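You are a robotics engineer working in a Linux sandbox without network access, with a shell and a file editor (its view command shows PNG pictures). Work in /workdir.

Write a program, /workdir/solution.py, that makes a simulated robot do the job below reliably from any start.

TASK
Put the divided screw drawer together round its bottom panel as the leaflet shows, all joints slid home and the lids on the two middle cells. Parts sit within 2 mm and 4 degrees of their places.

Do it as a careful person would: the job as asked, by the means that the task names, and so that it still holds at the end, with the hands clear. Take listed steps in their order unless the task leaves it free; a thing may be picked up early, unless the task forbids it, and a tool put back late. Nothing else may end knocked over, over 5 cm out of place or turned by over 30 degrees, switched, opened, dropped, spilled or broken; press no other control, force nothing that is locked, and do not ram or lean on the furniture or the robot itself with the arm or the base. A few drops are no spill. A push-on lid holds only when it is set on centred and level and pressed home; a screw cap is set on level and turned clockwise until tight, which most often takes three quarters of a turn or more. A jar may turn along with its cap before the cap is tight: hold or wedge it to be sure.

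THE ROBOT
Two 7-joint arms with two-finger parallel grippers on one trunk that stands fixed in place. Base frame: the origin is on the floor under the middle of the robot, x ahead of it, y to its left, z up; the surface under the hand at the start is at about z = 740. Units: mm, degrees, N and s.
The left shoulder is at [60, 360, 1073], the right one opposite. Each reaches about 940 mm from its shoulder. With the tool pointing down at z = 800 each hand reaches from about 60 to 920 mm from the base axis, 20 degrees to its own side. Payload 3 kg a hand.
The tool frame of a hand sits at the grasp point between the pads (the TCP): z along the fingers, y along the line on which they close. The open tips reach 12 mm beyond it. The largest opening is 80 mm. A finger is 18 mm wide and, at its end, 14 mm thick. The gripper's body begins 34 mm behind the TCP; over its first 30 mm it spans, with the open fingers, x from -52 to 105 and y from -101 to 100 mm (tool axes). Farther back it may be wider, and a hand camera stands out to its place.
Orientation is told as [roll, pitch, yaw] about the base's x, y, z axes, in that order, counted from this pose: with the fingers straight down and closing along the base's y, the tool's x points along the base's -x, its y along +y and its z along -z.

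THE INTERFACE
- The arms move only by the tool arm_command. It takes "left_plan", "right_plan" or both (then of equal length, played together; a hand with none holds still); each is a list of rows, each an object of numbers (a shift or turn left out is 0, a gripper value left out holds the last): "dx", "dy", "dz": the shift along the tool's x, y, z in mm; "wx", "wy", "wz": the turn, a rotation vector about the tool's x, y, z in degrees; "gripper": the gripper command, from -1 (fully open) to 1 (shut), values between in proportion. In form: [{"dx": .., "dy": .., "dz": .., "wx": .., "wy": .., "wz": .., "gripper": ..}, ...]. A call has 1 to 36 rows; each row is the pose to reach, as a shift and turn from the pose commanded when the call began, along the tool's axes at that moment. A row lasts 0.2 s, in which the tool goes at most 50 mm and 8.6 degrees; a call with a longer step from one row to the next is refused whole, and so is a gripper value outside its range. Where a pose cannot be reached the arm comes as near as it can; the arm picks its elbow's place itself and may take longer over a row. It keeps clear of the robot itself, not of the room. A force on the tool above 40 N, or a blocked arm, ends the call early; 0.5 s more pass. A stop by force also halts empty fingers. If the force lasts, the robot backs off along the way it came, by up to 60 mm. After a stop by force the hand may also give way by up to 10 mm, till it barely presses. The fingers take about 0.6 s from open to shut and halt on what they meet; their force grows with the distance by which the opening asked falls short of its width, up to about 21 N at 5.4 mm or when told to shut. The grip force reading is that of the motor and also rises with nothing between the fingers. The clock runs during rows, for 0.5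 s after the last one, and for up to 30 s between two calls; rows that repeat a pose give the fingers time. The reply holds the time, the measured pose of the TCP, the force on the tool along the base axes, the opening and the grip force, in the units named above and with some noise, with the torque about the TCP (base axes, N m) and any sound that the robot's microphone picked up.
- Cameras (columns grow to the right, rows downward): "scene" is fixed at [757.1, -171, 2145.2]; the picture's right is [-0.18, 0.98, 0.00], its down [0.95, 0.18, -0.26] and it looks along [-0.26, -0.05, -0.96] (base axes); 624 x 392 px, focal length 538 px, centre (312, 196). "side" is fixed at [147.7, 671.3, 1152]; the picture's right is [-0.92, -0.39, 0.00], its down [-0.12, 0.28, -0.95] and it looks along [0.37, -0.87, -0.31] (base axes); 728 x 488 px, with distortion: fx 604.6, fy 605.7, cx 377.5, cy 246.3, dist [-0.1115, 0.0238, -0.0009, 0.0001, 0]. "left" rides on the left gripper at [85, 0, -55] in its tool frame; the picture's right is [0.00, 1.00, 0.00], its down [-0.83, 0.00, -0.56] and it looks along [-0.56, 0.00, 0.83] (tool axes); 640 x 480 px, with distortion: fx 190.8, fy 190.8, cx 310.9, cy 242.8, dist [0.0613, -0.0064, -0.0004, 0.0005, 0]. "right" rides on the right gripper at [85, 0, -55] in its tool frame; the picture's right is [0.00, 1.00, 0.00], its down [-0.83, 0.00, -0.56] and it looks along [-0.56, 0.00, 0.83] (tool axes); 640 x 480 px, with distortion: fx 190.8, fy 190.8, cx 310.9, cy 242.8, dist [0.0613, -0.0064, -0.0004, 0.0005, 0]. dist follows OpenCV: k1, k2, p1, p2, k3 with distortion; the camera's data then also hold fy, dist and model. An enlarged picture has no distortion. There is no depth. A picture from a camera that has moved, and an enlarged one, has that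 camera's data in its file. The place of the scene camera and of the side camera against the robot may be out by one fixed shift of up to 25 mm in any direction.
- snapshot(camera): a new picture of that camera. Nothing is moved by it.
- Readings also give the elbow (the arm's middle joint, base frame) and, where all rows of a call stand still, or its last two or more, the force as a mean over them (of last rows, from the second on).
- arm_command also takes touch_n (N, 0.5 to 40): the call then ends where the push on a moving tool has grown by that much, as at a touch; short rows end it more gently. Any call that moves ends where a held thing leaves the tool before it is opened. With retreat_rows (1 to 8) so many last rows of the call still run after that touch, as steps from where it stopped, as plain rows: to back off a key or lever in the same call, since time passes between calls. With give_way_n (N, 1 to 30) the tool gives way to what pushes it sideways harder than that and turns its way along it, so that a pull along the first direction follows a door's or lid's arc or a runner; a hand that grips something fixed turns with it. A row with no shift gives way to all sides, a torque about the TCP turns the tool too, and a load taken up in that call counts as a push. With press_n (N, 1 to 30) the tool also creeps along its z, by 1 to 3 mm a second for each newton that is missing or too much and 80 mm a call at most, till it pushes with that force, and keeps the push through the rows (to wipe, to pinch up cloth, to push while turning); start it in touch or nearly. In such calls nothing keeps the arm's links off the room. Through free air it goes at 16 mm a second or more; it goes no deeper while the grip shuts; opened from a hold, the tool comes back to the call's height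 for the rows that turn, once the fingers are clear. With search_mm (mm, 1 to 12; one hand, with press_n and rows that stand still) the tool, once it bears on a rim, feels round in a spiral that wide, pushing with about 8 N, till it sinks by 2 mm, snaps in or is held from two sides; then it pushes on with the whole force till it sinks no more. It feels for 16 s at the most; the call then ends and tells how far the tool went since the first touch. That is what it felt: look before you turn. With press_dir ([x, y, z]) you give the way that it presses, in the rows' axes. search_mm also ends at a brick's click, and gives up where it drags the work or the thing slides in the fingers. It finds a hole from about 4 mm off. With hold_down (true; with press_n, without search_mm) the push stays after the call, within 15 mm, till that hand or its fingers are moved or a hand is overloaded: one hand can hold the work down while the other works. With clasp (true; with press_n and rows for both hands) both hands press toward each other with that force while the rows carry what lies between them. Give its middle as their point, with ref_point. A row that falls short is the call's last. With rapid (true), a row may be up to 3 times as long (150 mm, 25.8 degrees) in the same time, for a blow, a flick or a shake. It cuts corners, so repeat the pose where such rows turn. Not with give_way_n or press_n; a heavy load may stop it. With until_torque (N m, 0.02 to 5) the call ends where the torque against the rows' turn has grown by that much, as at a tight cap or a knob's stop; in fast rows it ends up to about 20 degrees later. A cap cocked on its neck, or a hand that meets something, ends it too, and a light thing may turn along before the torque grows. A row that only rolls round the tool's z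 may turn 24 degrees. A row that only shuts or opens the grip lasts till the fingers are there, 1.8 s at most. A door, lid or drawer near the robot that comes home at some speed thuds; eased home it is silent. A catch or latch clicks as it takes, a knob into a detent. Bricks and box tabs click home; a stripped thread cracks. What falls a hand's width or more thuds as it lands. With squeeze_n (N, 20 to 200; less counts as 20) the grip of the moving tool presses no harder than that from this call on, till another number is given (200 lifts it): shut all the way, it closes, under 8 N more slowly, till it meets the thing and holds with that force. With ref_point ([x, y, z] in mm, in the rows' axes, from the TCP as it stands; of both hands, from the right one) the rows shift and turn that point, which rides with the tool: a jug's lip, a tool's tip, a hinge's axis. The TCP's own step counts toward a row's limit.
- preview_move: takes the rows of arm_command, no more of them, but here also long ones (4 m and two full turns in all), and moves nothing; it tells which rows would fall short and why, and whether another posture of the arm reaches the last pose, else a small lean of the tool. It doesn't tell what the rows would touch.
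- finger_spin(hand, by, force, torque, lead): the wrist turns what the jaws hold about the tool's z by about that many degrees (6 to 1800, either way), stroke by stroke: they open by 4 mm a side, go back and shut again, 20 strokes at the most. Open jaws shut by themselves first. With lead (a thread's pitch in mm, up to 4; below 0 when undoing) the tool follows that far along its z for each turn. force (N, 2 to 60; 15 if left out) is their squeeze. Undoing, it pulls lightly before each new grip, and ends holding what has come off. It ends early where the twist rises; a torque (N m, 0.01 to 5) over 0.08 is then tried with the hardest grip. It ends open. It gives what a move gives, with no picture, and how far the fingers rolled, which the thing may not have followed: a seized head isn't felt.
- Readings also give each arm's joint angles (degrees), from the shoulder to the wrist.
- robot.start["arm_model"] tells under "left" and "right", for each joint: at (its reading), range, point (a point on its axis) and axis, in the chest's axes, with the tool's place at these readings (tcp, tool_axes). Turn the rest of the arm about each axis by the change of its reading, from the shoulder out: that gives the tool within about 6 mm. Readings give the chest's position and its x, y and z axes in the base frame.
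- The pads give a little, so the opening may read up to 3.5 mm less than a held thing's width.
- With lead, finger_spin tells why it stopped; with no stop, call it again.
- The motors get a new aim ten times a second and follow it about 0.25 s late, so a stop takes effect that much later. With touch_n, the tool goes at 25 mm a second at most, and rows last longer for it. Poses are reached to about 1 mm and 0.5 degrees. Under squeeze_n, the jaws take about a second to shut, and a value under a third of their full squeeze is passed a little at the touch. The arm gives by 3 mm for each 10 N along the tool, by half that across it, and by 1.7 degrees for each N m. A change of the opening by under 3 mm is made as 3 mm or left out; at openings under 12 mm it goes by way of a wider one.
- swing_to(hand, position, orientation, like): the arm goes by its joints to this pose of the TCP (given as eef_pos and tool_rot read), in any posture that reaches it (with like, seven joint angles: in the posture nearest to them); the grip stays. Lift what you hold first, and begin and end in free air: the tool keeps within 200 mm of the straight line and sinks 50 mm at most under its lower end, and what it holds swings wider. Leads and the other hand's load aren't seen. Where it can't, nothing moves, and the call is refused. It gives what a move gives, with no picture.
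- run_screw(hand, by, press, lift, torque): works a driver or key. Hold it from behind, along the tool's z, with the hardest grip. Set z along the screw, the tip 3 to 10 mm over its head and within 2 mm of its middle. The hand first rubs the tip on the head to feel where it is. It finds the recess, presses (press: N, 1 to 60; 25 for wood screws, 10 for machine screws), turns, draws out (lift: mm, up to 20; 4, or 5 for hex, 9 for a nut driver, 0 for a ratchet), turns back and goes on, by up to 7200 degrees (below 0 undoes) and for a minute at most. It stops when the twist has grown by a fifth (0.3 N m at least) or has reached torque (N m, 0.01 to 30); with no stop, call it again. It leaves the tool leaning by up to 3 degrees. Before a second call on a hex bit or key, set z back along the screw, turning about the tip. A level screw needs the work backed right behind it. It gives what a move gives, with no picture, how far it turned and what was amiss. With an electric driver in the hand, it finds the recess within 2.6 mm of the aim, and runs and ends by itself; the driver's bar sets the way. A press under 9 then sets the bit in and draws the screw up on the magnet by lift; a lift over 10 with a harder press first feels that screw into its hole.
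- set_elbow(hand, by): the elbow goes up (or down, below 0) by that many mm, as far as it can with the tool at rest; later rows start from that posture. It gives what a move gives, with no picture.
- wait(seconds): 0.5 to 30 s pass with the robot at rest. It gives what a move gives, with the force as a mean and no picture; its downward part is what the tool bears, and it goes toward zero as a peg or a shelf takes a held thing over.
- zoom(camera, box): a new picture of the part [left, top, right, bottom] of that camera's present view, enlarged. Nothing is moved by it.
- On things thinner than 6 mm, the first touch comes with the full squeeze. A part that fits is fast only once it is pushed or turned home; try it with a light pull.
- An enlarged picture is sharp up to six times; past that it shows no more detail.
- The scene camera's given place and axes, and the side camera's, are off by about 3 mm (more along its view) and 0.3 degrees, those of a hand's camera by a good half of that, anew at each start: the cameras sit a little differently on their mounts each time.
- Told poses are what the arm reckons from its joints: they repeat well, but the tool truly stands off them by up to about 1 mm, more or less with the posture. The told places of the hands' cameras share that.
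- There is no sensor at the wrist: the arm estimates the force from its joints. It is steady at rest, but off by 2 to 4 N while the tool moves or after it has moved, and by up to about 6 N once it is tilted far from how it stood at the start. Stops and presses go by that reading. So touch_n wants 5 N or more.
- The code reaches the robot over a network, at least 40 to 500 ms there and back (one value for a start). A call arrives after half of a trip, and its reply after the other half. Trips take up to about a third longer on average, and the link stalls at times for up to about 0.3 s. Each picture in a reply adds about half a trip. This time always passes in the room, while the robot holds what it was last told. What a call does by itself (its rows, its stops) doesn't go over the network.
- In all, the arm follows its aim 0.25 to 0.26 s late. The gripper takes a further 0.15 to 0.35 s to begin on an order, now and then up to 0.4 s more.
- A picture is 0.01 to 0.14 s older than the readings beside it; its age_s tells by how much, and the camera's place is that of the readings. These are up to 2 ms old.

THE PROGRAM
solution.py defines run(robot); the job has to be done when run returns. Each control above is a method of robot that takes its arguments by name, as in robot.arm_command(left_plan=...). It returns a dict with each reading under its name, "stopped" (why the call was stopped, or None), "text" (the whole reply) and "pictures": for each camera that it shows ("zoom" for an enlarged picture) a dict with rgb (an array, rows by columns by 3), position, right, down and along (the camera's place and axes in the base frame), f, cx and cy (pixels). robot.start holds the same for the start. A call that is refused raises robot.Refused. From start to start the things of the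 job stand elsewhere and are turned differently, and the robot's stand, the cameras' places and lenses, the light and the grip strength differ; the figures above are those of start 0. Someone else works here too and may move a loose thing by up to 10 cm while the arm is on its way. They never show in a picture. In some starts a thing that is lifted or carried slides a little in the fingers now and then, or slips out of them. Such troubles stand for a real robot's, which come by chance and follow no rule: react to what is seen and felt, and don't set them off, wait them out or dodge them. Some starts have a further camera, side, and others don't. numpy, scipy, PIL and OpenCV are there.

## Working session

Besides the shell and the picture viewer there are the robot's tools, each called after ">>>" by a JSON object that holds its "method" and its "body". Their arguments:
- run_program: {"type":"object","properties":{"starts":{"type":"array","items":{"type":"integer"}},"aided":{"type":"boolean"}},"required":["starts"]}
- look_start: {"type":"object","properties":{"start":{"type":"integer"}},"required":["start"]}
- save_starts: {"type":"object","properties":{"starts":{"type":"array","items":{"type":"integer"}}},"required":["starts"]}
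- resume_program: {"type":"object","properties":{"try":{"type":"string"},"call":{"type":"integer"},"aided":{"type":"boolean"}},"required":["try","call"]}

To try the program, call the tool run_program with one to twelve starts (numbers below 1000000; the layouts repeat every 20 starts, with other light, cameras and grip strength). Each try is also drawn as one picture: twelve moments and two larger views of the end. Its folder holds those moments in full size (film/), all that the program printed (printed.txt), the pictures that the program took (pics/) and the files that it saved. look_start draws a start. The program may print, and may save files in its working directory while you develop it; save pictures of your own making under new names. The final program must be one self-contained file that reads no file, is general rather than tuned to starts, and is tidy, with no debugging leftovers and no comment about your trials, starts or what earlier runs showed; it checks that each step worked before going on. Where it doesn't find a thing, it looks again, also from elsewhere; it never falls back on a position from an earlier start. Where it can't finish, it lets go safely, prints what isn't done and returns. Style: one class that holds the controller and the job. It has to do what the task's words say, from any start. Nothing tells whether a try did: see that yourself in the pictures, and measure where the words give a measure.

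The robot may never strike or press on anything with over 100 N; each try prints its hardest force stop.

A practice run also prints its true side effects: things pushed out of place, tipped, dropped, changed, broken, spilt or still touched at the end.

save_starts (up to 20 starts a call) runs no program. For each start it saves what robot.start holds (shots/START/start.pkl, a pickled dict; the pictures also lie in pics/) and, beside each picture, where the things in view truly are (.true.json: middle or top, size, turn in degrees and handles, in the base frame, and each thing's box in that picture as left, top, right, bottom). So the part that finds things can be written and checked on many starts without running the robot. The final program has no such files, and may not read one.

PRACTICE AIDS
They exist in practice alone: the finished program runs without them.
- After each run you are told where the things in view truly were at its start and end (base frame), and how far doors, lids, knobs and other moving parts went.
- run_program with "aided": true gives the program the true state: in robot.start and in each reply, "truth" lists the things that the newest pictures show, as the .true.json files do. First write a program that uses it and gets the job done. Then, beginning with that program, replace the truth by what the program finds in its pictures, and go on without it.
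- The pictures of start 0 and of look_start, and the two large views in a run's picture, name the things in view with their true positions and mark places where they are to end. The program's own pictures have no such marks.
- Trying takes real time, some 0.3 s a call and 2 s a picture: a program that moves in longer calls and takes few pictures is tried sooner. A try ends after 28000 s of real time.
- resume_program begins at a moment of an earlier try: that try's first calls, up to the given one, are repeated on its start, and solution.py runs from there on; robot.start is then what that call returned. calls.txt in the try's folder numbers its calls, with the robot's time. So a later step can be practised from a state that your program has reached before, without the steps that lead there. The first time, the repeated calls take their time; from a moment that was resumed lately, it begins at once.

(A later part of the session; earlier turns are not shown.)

View /workdir/pics/leaf.png

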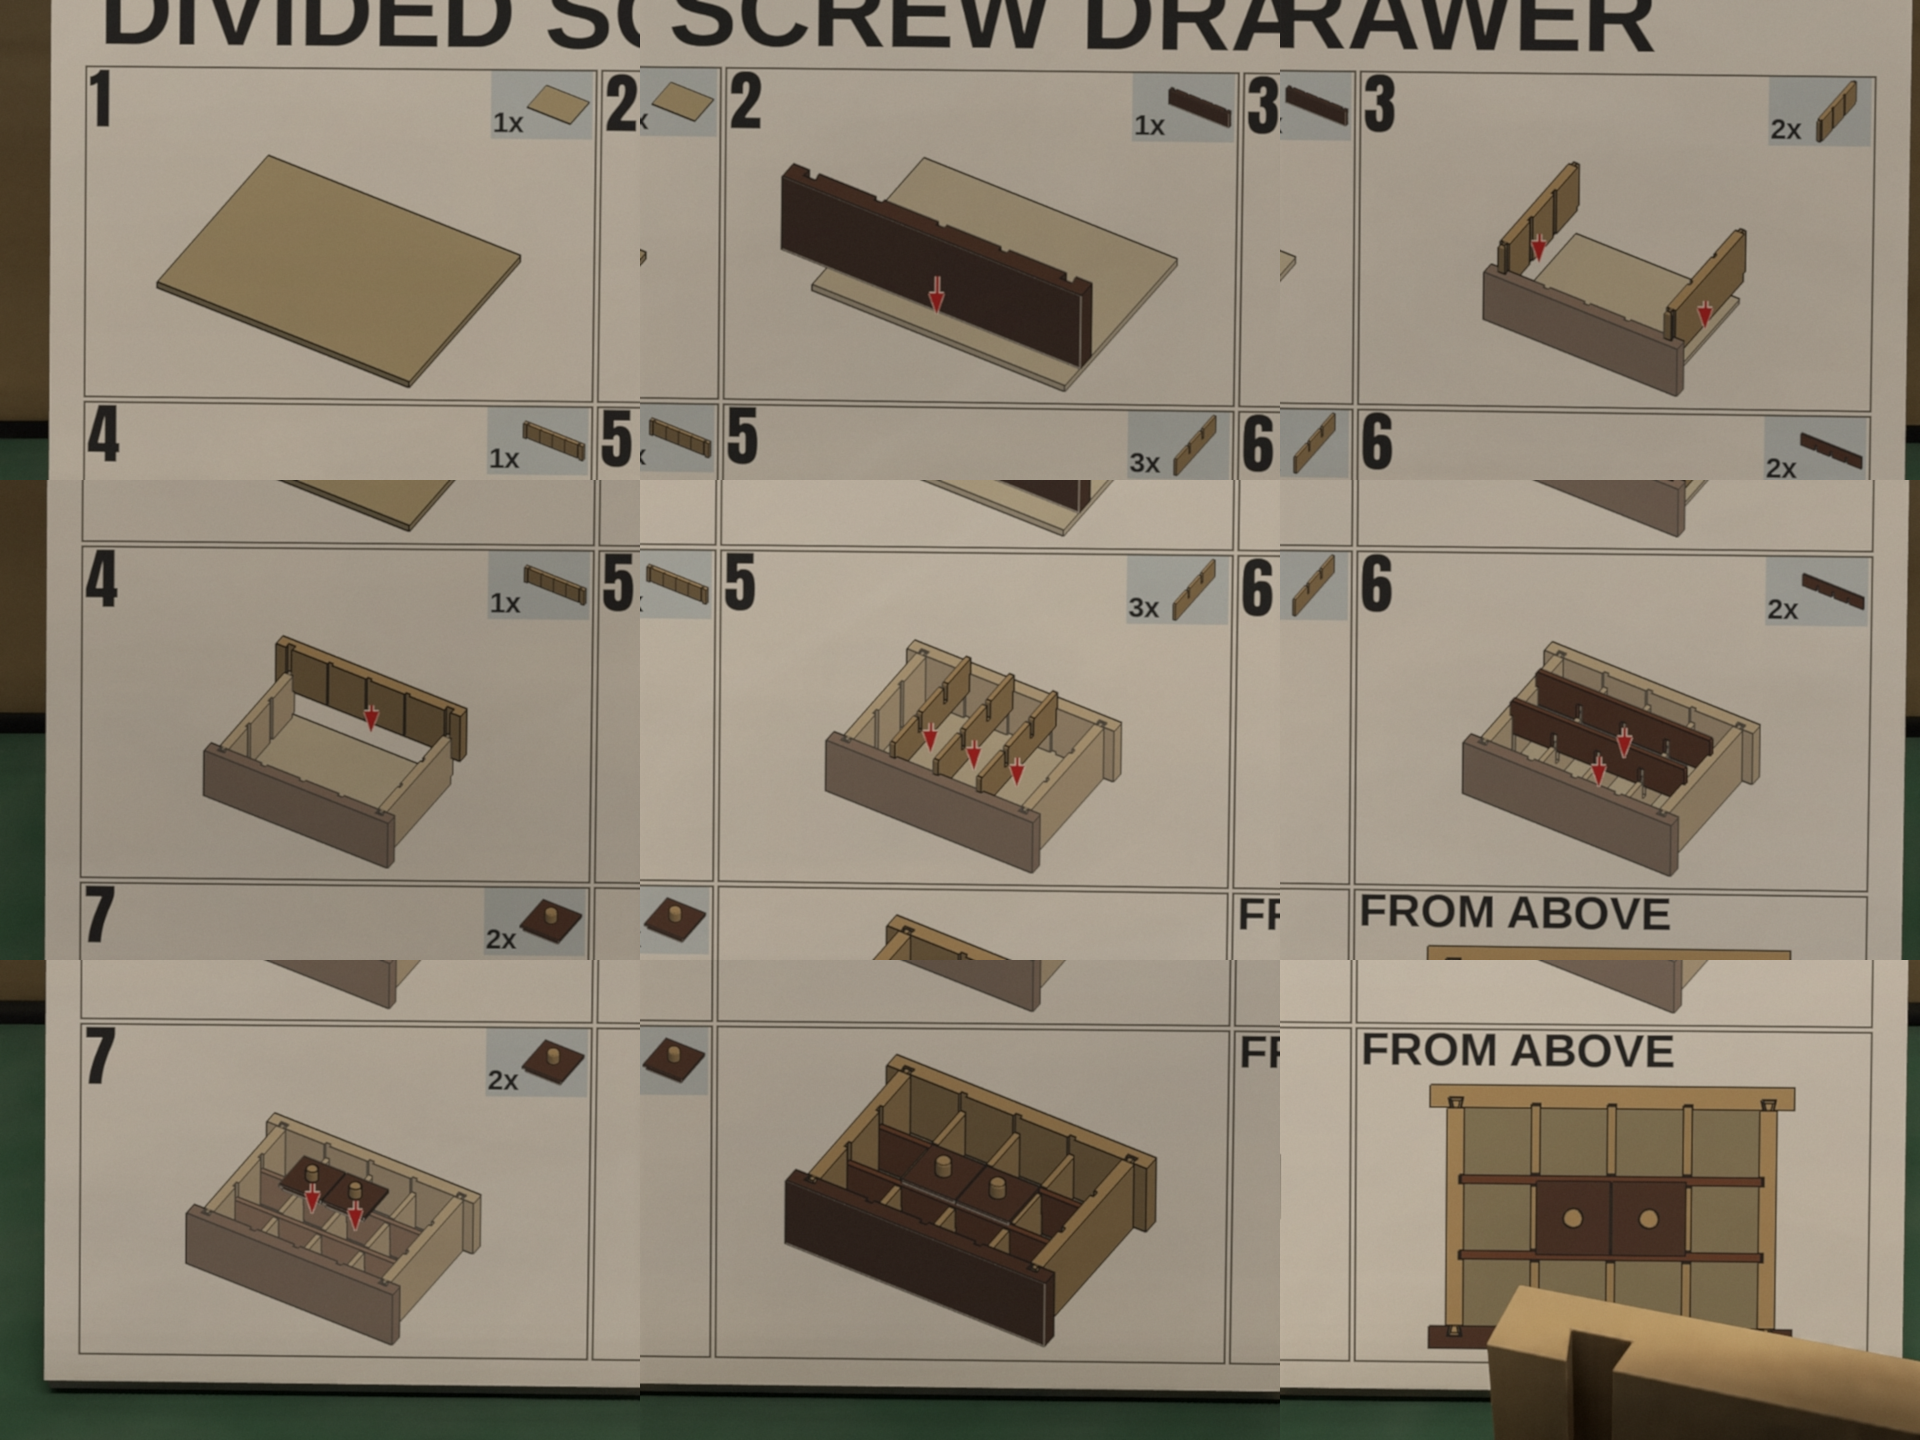

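```bash
mkdir -p /workdir/dev; cd /workdir; cat > dev/lib.py <<'EOF'
import numpy as np, cv2, os, sys, pickle, json
from scipy.spatial.transform import Rotation as Rot
R0=np.diag([-1.,1,-1])
def rot(rpy): return Rot.from_euler('xyz',rpy,degrees=True).as_matrix()@R0
def rpy_of(R): return Rot.from_matrix(R@R0).as_euler('xyz',degrees=True)
def rz(a): return Rot.from_euler('z',a,degrees=True).as_matrix()
def proj(p,P):
    Rm=np.array([p['right'],p['down'],p['along']]); q=(np.atleast_2d(P)-p['position'])@Rm.T
    x=q[:,:2]/q[:,2:]
    if 'dist' in p:
        k1,k2,p1,p2,k3=p['dist']; r2=(x**2).sum(1,keepdims=True); x=x*(1+k1*r2+k2*r2**2)
    return x*p['f']+[p['cx'],p['cy']]
def load(path):
    from PIL import Image
    p=json.load(open(path.replace('.png','.json')))
    for k in ('position','right','down','along'): p[k]=np.array(p[k])
    p['rgb']=np.array(Image.open(path).convert('RGB'))
    return p
class Dev:
    def __init__(s,robot):
        s.r=robot; s.st=robot.start
        s.pose={h:(np.array(s.st[h+'_eef_pos']),rot(s.st[h+'_tool_rot'])) for h in ('left','right')}
        s.truth=robot.start.get('truth')
    def upd(s,r):
        if 'left_eef_pos' in r: s.st=r
        if r.get('truth'): s.truth=r['truth']
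        if r.get('stopped'): print('STOPPED',r['stopped'])
        return r
    def swing(s,h,p,rpy):
        r=s.upd(s.r.swing_to(hand=h,position=[float(v) for v in p],orientation=[float(v) for v in rpy]))
        s.pose[h]=(np.array(r[h+'_eef_pos']),rot(r[h+'_tool_rot']))
        return r
    def goto(s,h,p,rpy,step=40,astep=8,grip=None,hold=0,**kw):
        p0,Ra=s.pose[h]; Rb=rot(rpy); p=np.array(p,float)
        d=Ra.T@(p-p0); w=Rot.from_matrix(Ra.T@Rb).as_rotvec(degrees=True)
        n=int(max(1,np.ceil(np.linalg.norm(d)/step),np.ceil(np.linalg.norm(w)/astep)))
        rows=[]
        for i in list(range(1,n+1))+[n]*hold:
            t=i/n; row=dict(zip(('dx','dy','dz','wx','wy','wz'),map(float,np.r_[d*t,w*t])))
            if grip is not None: row['gripper']=grip
            rows.append(row)
        r=s.upd(s.r.arm_command(**{h+'_plan':rows},**kw))
        s.pose[h]=(p,Rb) if not r['stopped'] else (np.array(r[h+'_eef_pos']),rot(r[h+'_tool_rot']))
        return r
    def cam_pose(s,h):
        p=np.array(s.st[h+'_eef_pos']); R=rot(s.st[h+'_tool_rot'])
        return dict(position=p+R@[85,0,-55],right=R@[0,1,0],down=R@[-.8269,0,-.5624],along=R@[-.5624,0,.8269],f=190.8,cx=310.9,cy=242.8,dist=[0.0613,-0.0064,0,0,0])
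    def zoomat(s,h,P,w=107):
        p=s.cam_pose(h) if h in('left','right') else s.r.start['pictures'][h]
        W,H=(640,480) if h in('left','right') else p['rgb'].shape[1::-1]
        u,v=proj(p,np.array(P,float))[0]; hh=w*H/W
        u=np.clip(u,w/2,W-w/2); v=np.clip(v,hh/2,H-hh/2)
        r=s.upd(s.r.zoom(camera=h,box=[u-w/2,v-hh/2,u+w/2,v+hh/2]))
        return r['pictures']['zoom']
    def things(s,name): return [t for t in s.truth if name in t['name']]
EOF
cat > solution.py <<'EOF'
import sys; sys.path.insert(0,'/workdir/dev')
from lib import *
def run(robot):
    d=Dev(robot)
    T=list(d.truth)
    def frame(name,i=0):
        t=[t for t in T if name in t['name']][i]
        return np.array(t['centre']),rz(t['yaw']),t
    def view(h,cam,rpy,targets,w=107):
        tcp=cam-rot(rpy)@[85,0,-55]
        print('tcp',tcp)
        d.goto(h,tcp,rpy,hold=1)
        for P in targets: d.zoomat(h,P,w)
    # back from above
    c,R,t=frame('drawer back')
    d.goto('right',[600,-400,950],[0,0,0])
    for x in (109,53,0,-109):
        P=c+R@[x,4,36]
        view('right',P+[0,0,95],[0,0,0],[P])
    c,R,t=frame('drawer front')
    for x in (109,0):
        P=c+R@[x,4,36]
        view('right',P+[0,0,95],[0,0,0],[P])
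    c,R,t=frame('long divider')
    for x in (100,53):
        P=c+R@[x,0,23]
        view('right',P+[0,0,115],[0,0,0],[P])
    d.goto('right',[600,-400,1000],[0,0,0])
    c,R,t=frame('drawer side',1)
    d.goto('left',[600,150,950],[0,0,0])
    for x in (78,26,-26,-78):
        P=c+R@[x,0,36]
        view('left',P+[0,0,95],[0,0,0],[P])
    c,R,t=frame('short divider',0)
    for x in (75,26):
        P=c+R@[x,0,23]
        view('left',P+[0,0,115],[0,0,0],[P])
    # faces
    view('left',c+R@[0,-100,110],[0,0,19],[c+R@[x,0,0] for x in (-55,0,55)],130)
    c,R,t=frame('drawer side',1)
    view('left',c+R@[0,100,130],[0,0,19],[c+R@[x,0,0] for x in (-65,0,65)],130)
    for x in(-83,83):
        for z in (-25,25): d.zoomat('side',c+R@[x,0,z],122)
    c,R,t=frame('lid',0)
    d.zoomat('side',c,122)
EOF
```

```text
(no output)
```

>>> {"method": "run_program", "body": {"starts": [0], "aided": true}}

```text
start 0: the program ran to its end; ended at 32 s after 44 calls; force stops 0; side effects: none; picture: runs/004_start0/film.png
truly, at the start (base frame, mm): drawer bottom panel middle [503.0, -127.0, 743.0], turned 172.0 degrees; walnut drawer front middle [558.0, -474.0, 784.0], turned -106.0 degrees; drawer back middle [614.0, -490.0, 784.0], turned 74.0 degrees; dovetailed drawer side middle [499.0, 104.0, 784.0], turned 109.0 degrees; long divider middle [447.0, -443.0, 771.0], turned -106.0 degrees; walnut cell lid middle [317.0, -98.0, 752.0], turned 159.0 degrees; dovetailed drawer side middle [554.0, 123.0, 784.0], turned 109.0 degrees; long divider middle [502.0, -459.0, 771.0], turned -106.0 degrees; walnut cell lid middle [347.0, -522.0, 752.0], turned 3.0 degrees; short divider middle [334.0, 48.0, 771.0], turned -71.0 degrees; short divider middle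 [389.0, 67.0, 771.0], turned -71.0 degrees; short divider middle [444.0, 86.0, 771.0], turned -71.0 degrees; screw drawer leaflet middle [800.0, -253.0, 873.0], turned -91.0 degrees; five-slot stand middle [444.0, 86.0, 752.0], turned -71.0 degrees; four-slot stand middle [530.0, -466.0, 752.0], turned -106.0 degrees
truly, at the end (base frame, mm): drawer bottom panel middle [503.0, -127.0, 743.0], turned 172.0 degrees; walnut drawer front middle [558.0, -474.0, 784.0], turned -106.0 degrees; drawer back middle [614.0, -490.0, 784.0], turned 74.0 degrees; dovetailed drawer side middle [499.0, 104.0, 784.0], turned 109.0 degrees; long divider middle [447.0, -443.0, 771.0], turned -106.0 degrees; walnut cell lid middle [317.0, -98.0, 752.0], turned 159.0 degrees; dovetailed drawer side middle [554.0, 123.0, 784.0], turned 109.0 degrees; long divider middle [502.0, -459.0, 771.0], turned -106.0 degrees; walnut cell lid middle [347.0, -522.0, 752.0], turned 3.0 degrees; short divider middle [334.0, 48.0, 771.0], turned -71.0 degrees; short divider middle [389.0, 67.0, 771.0], turned -71.0 degrees; short divider middle [444.0, 86.0, 771.0], turned -71.0 degrees; five-slot stand middle [444.0, 86.0, 752.0], turned -71.0 degrees; four-slot stand middle [530.0, -466.0, 752.0], turned -106.0 degrees; screw drawer leaflet middle [800.0, -253.0, 873.0], turned -91.0 degrees
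tcp [ 725.199425   -384.11992572  860.        ]
tcp [ 709.76373307 -437.95058069  860.        ]
tcp [ 695.15495322 -488.89745058  860.        ]
tcp [ 665.11048143 -593.67497543  860.        ]
tcp [ 616.800575   -579.88007428  860.        ]
tcp [ 646.84504678 -475.10254942  860.        ]
tcp [ 504.43626442 -539.12616959  854.        ]
tcp [ 517.39122014 -493.94686988  854.        ]
tcp [613.60568395 196.7504489  860.        ]
tcp [630.53522798 147.58348297 860.        ]
tcp [647.46477202  98.41651703 860.        ]
tcp [664.39431605  49.2495511  860.        ]
tcp [443.41761158 -22.91389317 854.        ]
tcp [427.46477202  23.41651703 854.        ]
tcp [319.81722137  43.11647768 826.        ]
tcp [539.81722137 118.11647768 859.        ]
```

```bash
cd /workdir; cat > dev/mont.py <<'EOF'
import sys,glob
from PIL import Image, ImageDraw
def mont(fs,out,cols=3,size=(640,480)):
    rows=(len(fs)+cols-1)//cols
    W=Image.new('RGB',(size[0]*cols,size[1]*rows))
    for i,f in enumerate(fs):
        im=Image.open(f).convert('RGB'); im.thumbnail(size)
        ImageDraw.Draw(im).text((4,4),f.split('/')[-1],fill=(255,255,0))
        W.paste(im,((i%cols)*size[0],(i//cols)*size[1]))
    W.save(out)
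if __name__=='__main__':
    out=sys.argv[1]; cols=int(sys.argv[2]); w=int(sys.argv[3])
    mont(sys.argv[4:],out,cols,(w,w*3//4))
EOF
fs=($(ls runs/004_start0/pics/*zoom.png)); echo ${#fs[@]}; python3 dev/mont.py pics/a.png 3 640 ${fs[@]:0:9};  python3 dev/mont.py pics/b.png 3 640 ${fs[@]:9:9}; python3 dev/mont.py pics/c.png 3 640 ${fs[@]:18:9}
```

```text
25
```

View /workdir/pics/a.png

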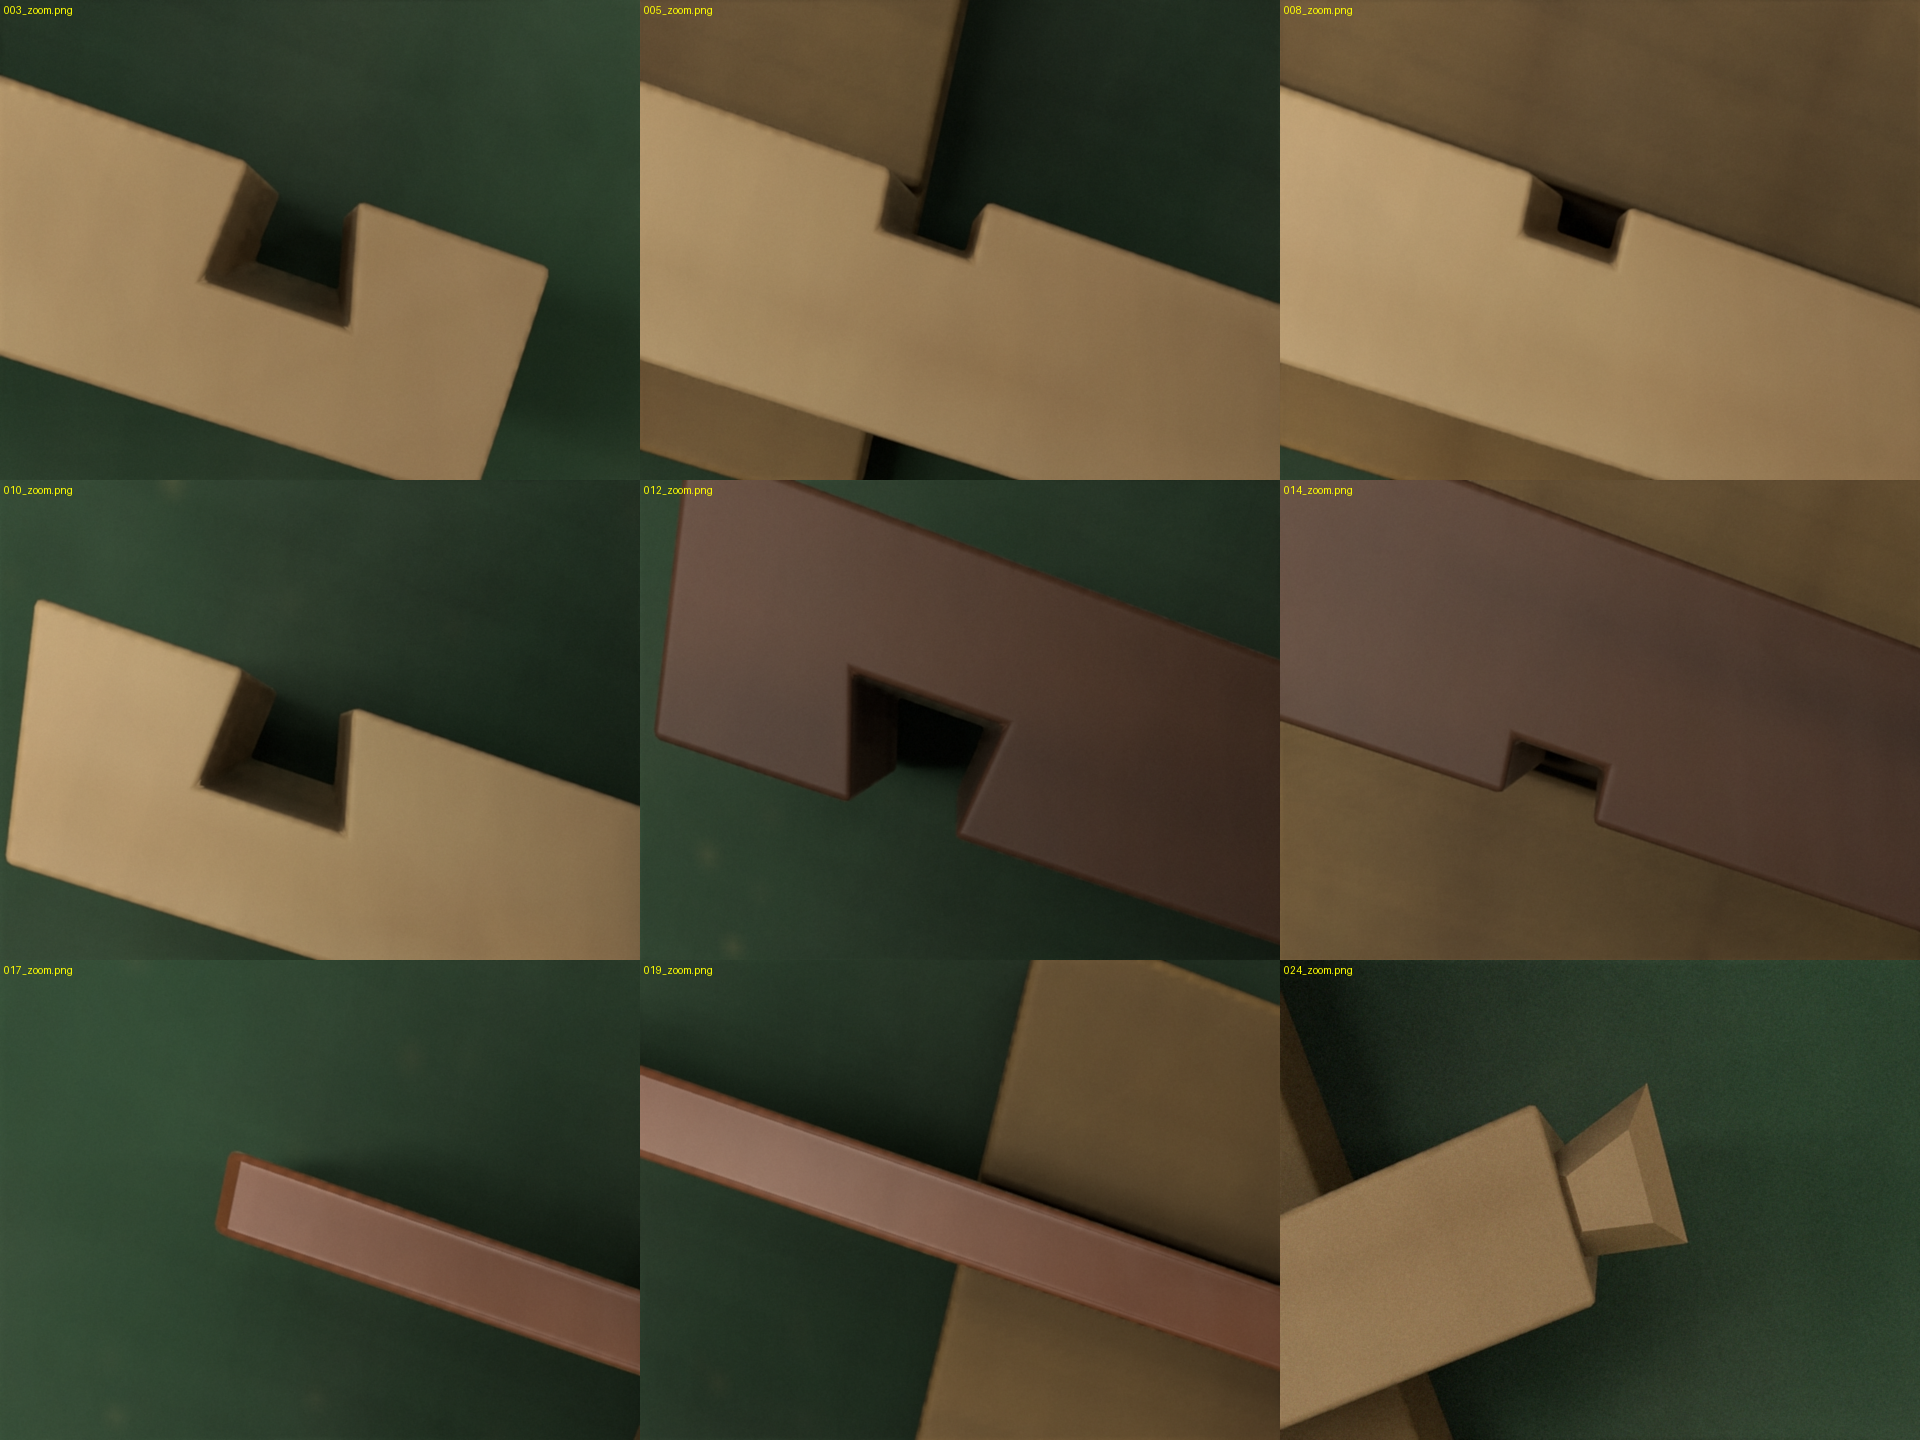

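View /workdir/pics/b.png

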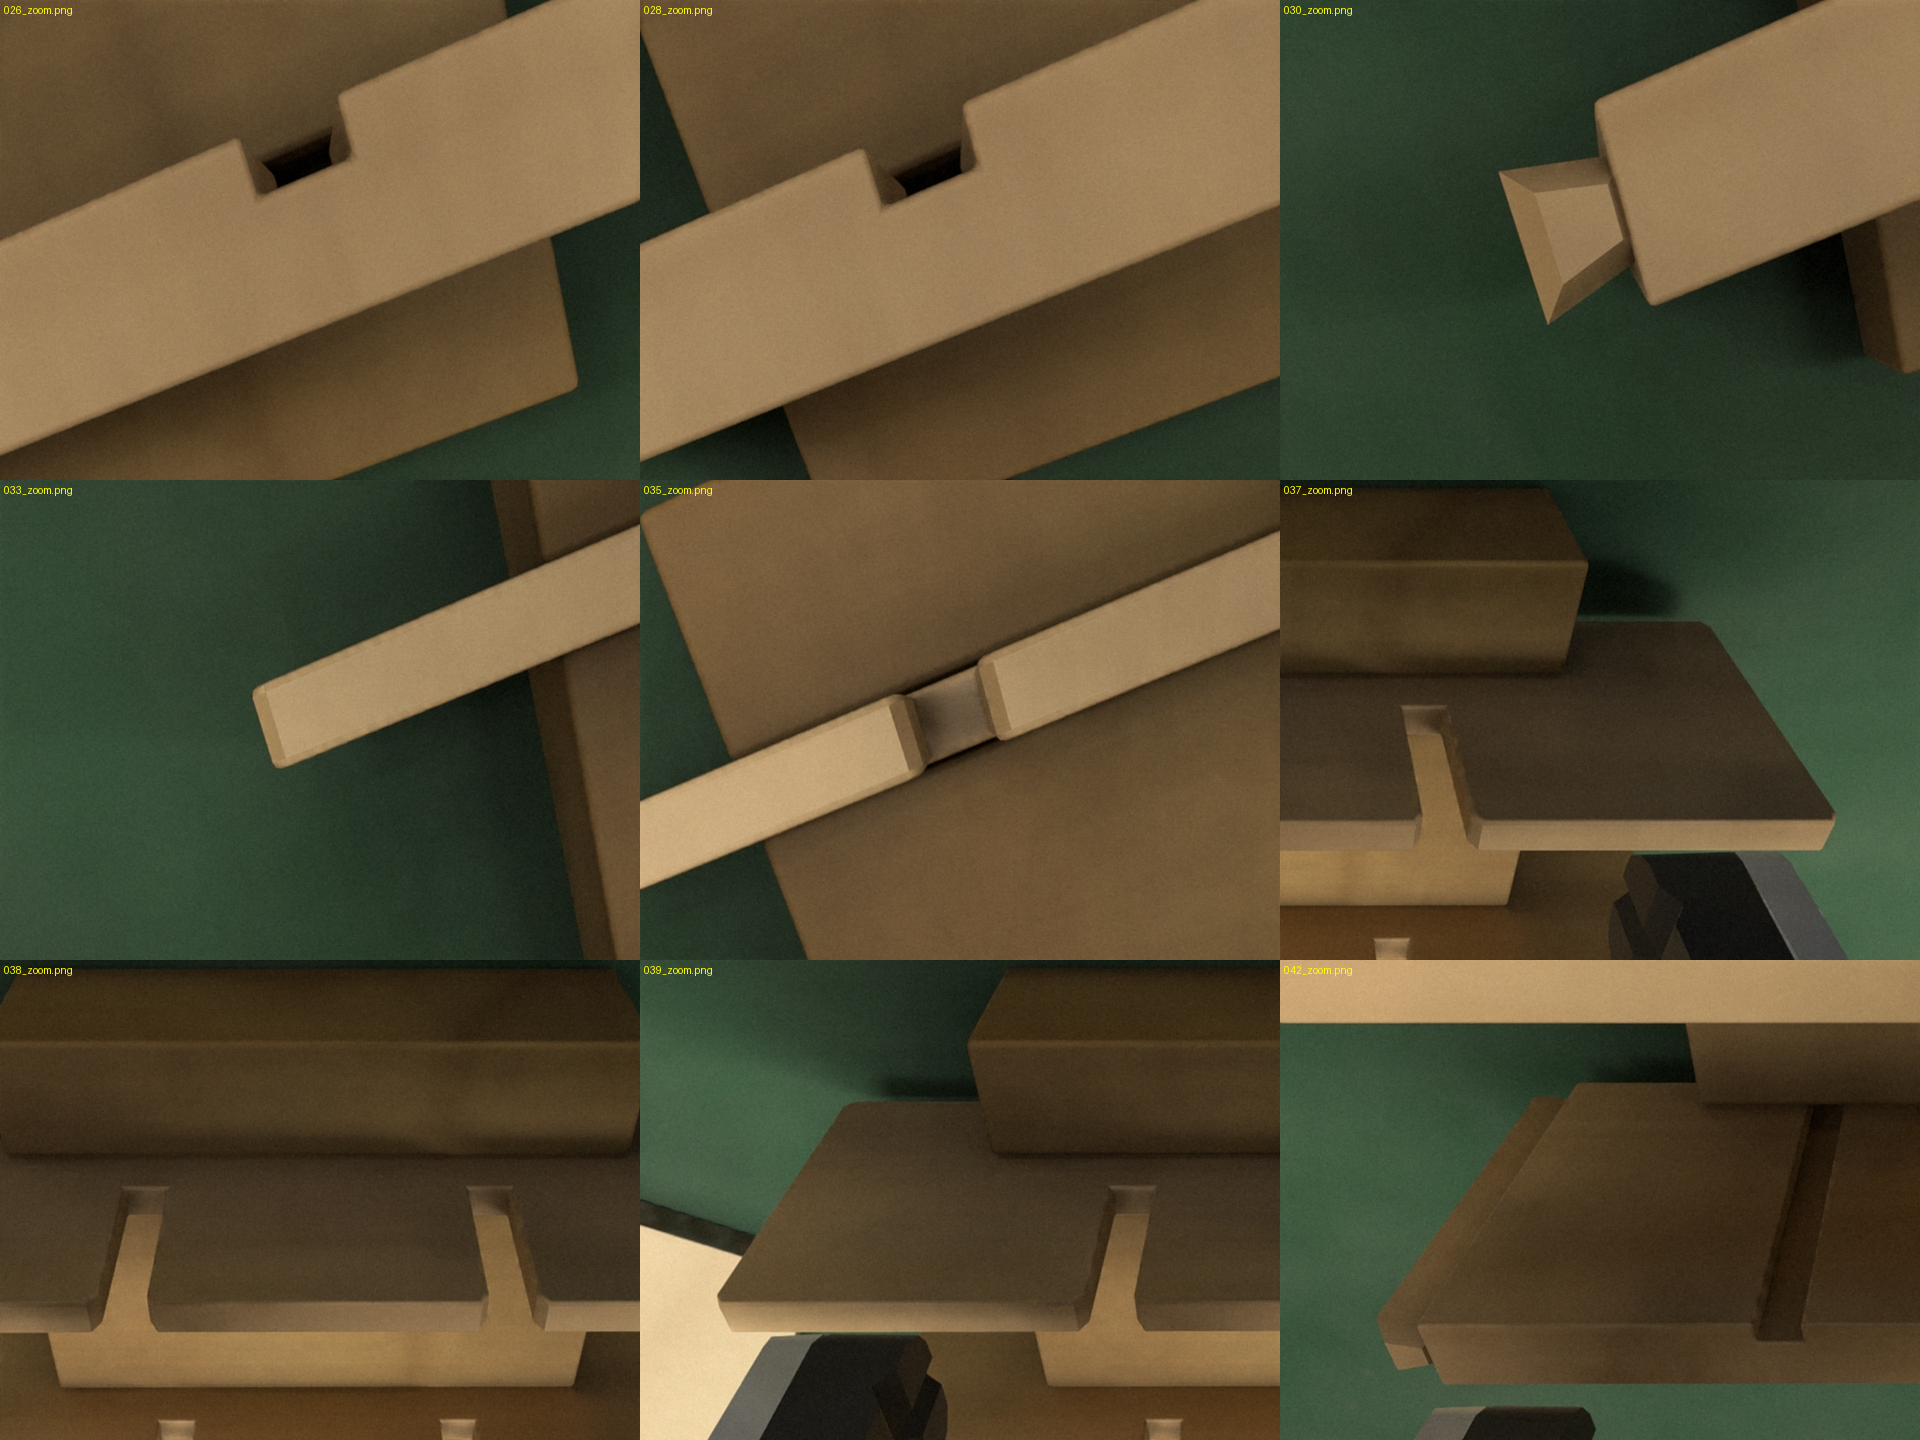

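View /workdir/pics/c.png

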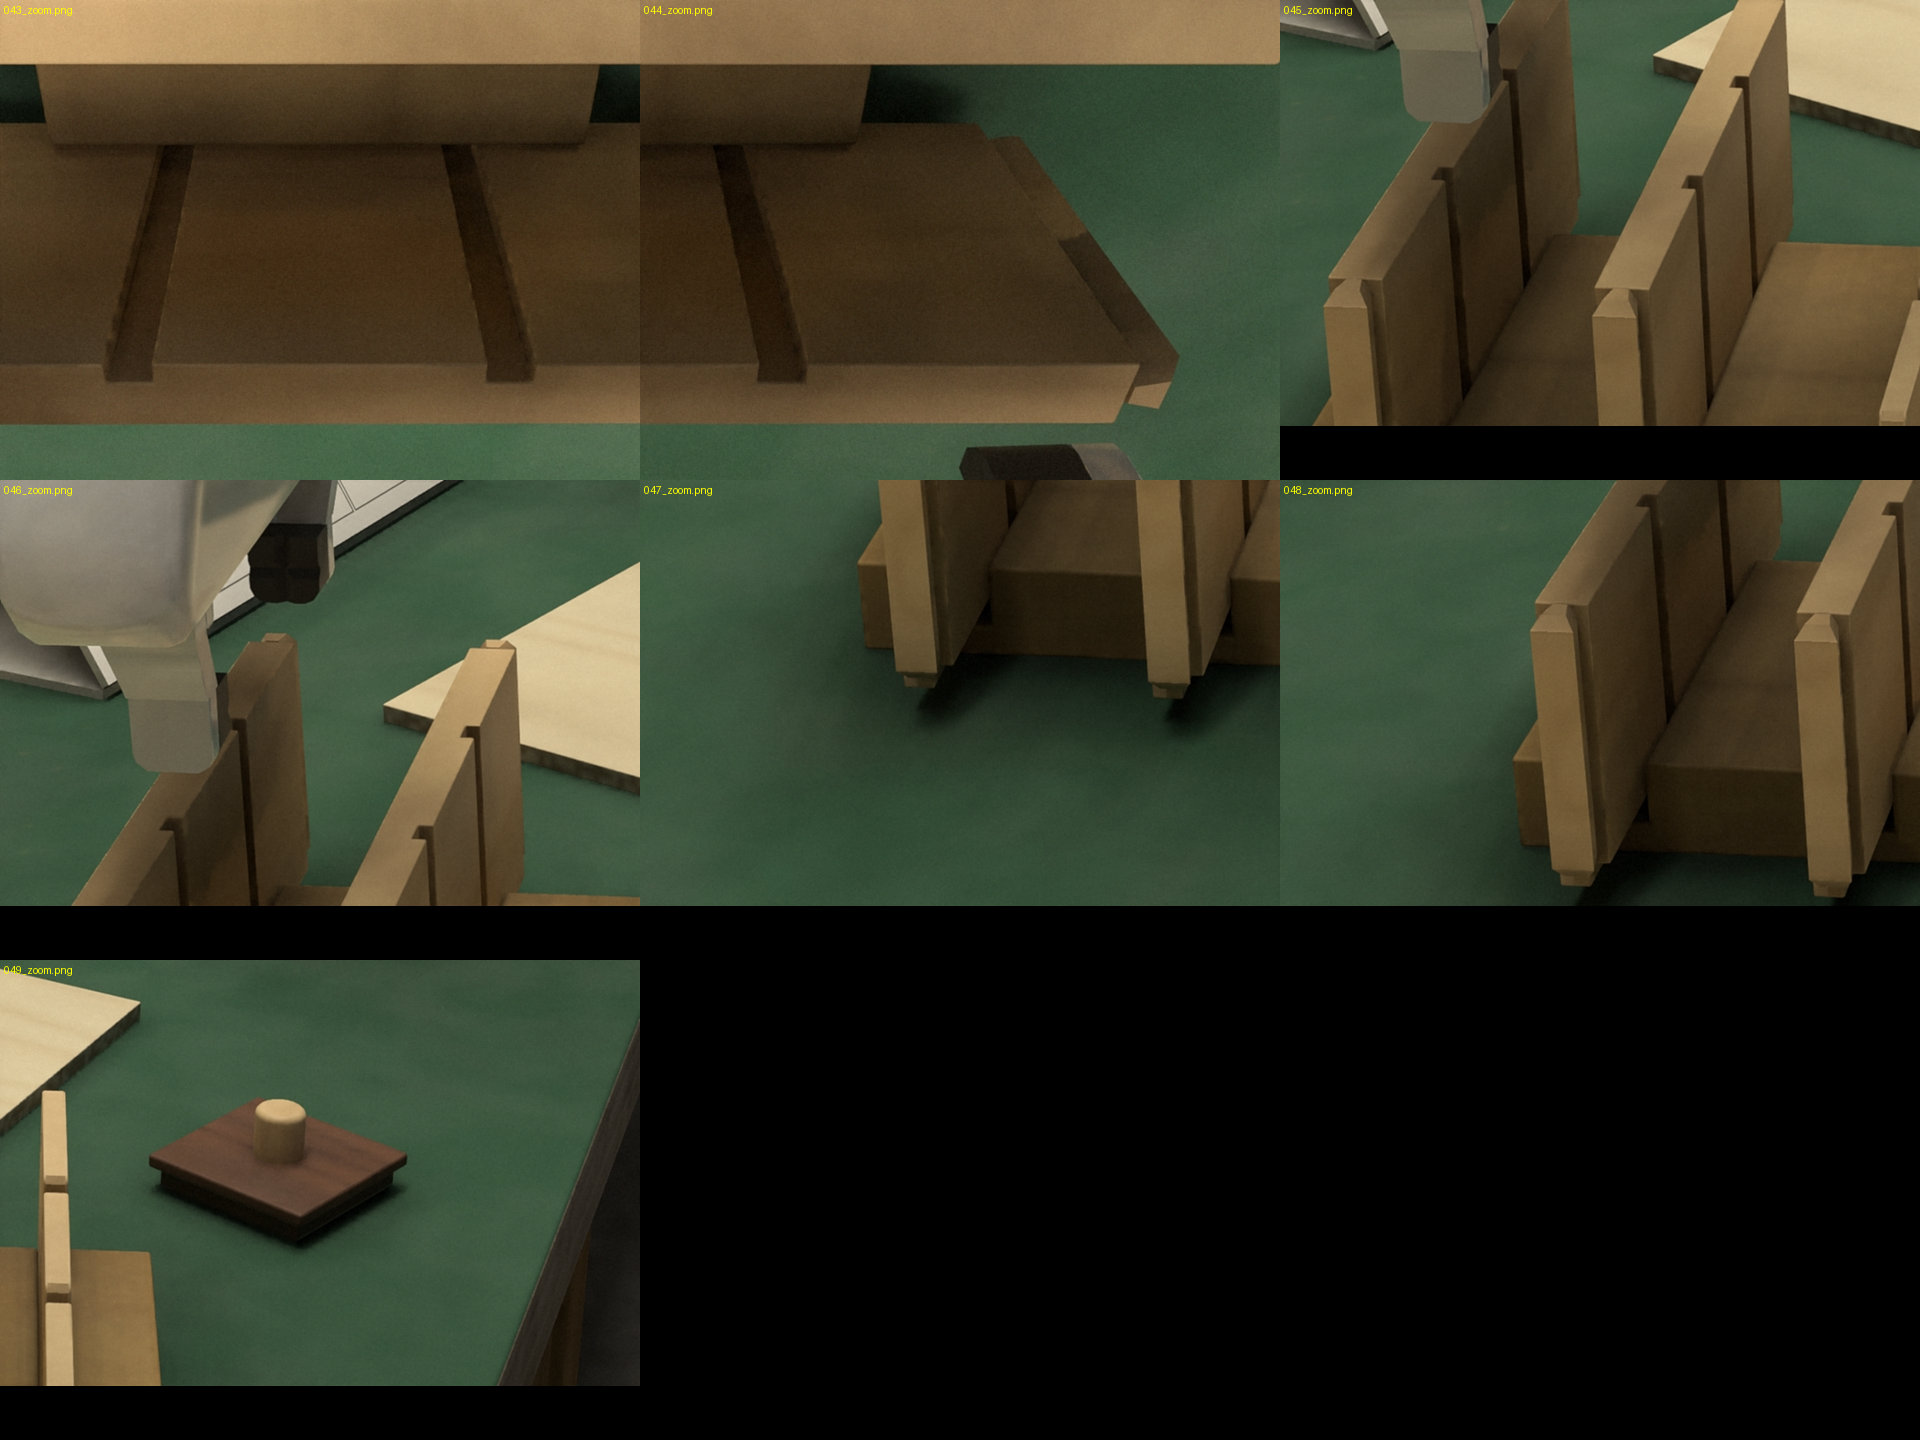

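```bash
cd /workdir; cat > dev/rect.py <<'EOF'
from lib import *
from PIL import Image, ImageDraw
def rectify(p,o,ex,ey,w,h,res=20,grid=True,off=(0,0)):
    xs=(np.arange(int(w*res))+.5)/res-w/2; ys=(np.arange(int(h*res))+.5)/res-h/2
    X,Y=np.meshgrid(xs,-ys)
    P=np.array(o)+X.reshape(-1,1)*ex+Y.reshape(-1,1)*ey
    uv=(proj(p,P)-.5).reshape(X.shape+(2,)).astype(np.float32)
    im=cv2.remap(p['rgb'],uv[...,0],uv[...,1],cv2.INTER_CUBIC)
    im=(255*(im/255.)**.7).astype(np.uint8)
    I=Image.fromarray(im); D=ImageDraw.Draw(I)
    if grid:
        for x in range(int(-w/2),int(w/2)+1):
            for y in range(int(-h/2),int(h/2)+1):
                u,v=(x+w/2)*res,(h/2-y)*res
                D.point((u,v),fill=(0,255,255))
                if x%5==0 and y%5==0: D.line((u-2,v,u+2,v),fill=(0,255,255)); D.line((u,v-2,u,v+2),fill=(0,255,255))
            if x%5==0: D.text(((x+w/2)*res,0),str(x+off[0]),fill=(255,255,0))
        for y in range(int(-h/2),int(h/2)+1):
            if y%5==0: D.text((0,(h/2-y)*res),str(y+off[1]),fill=(255,255,0))
    return I
def tile(ims,cols,out):
    w,h=ims[0].size; W=Image.new('RGB',(w*cols,h*((len(ims)+cols-1)//cols)))
    for i,im in enumerate(ims): W.paste(im,((i%cols)*w,(i//cols)*h))
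    W.save(out)
EOF
cd dev; python3 -c "
from rect import *
b='../runs/004_start0/pics/'
ims=[]
for n,c,yaw,x,z in [('003',(614,-490),74,109,820),('005',(614,-490),74,53,820),('008',(614,-490),74,0,820),('010',(614,-490),74,-109,820),('012',(558,-474),-106,109,820),('017',(447,-443),-106,100,794),('024',(554,123),109,78,820),('026',(554,123),109,26,820),('028',(554,123),109,-26,820),('030',(554,123),109,-78,820),('033',(334,48),-71,75,794),('035',(334,48),-71,26,794)]:
    R=rz(yaw); ims.append(rectify(load(b+n+'_zoom.png'),np.r_[c,z]+R@[x,0,0],R[:,0],R[:,1],32,24,20,off=(x,0)))
tile(ims,3,'../pics/a.png')
"
```

```text
(no output)
```

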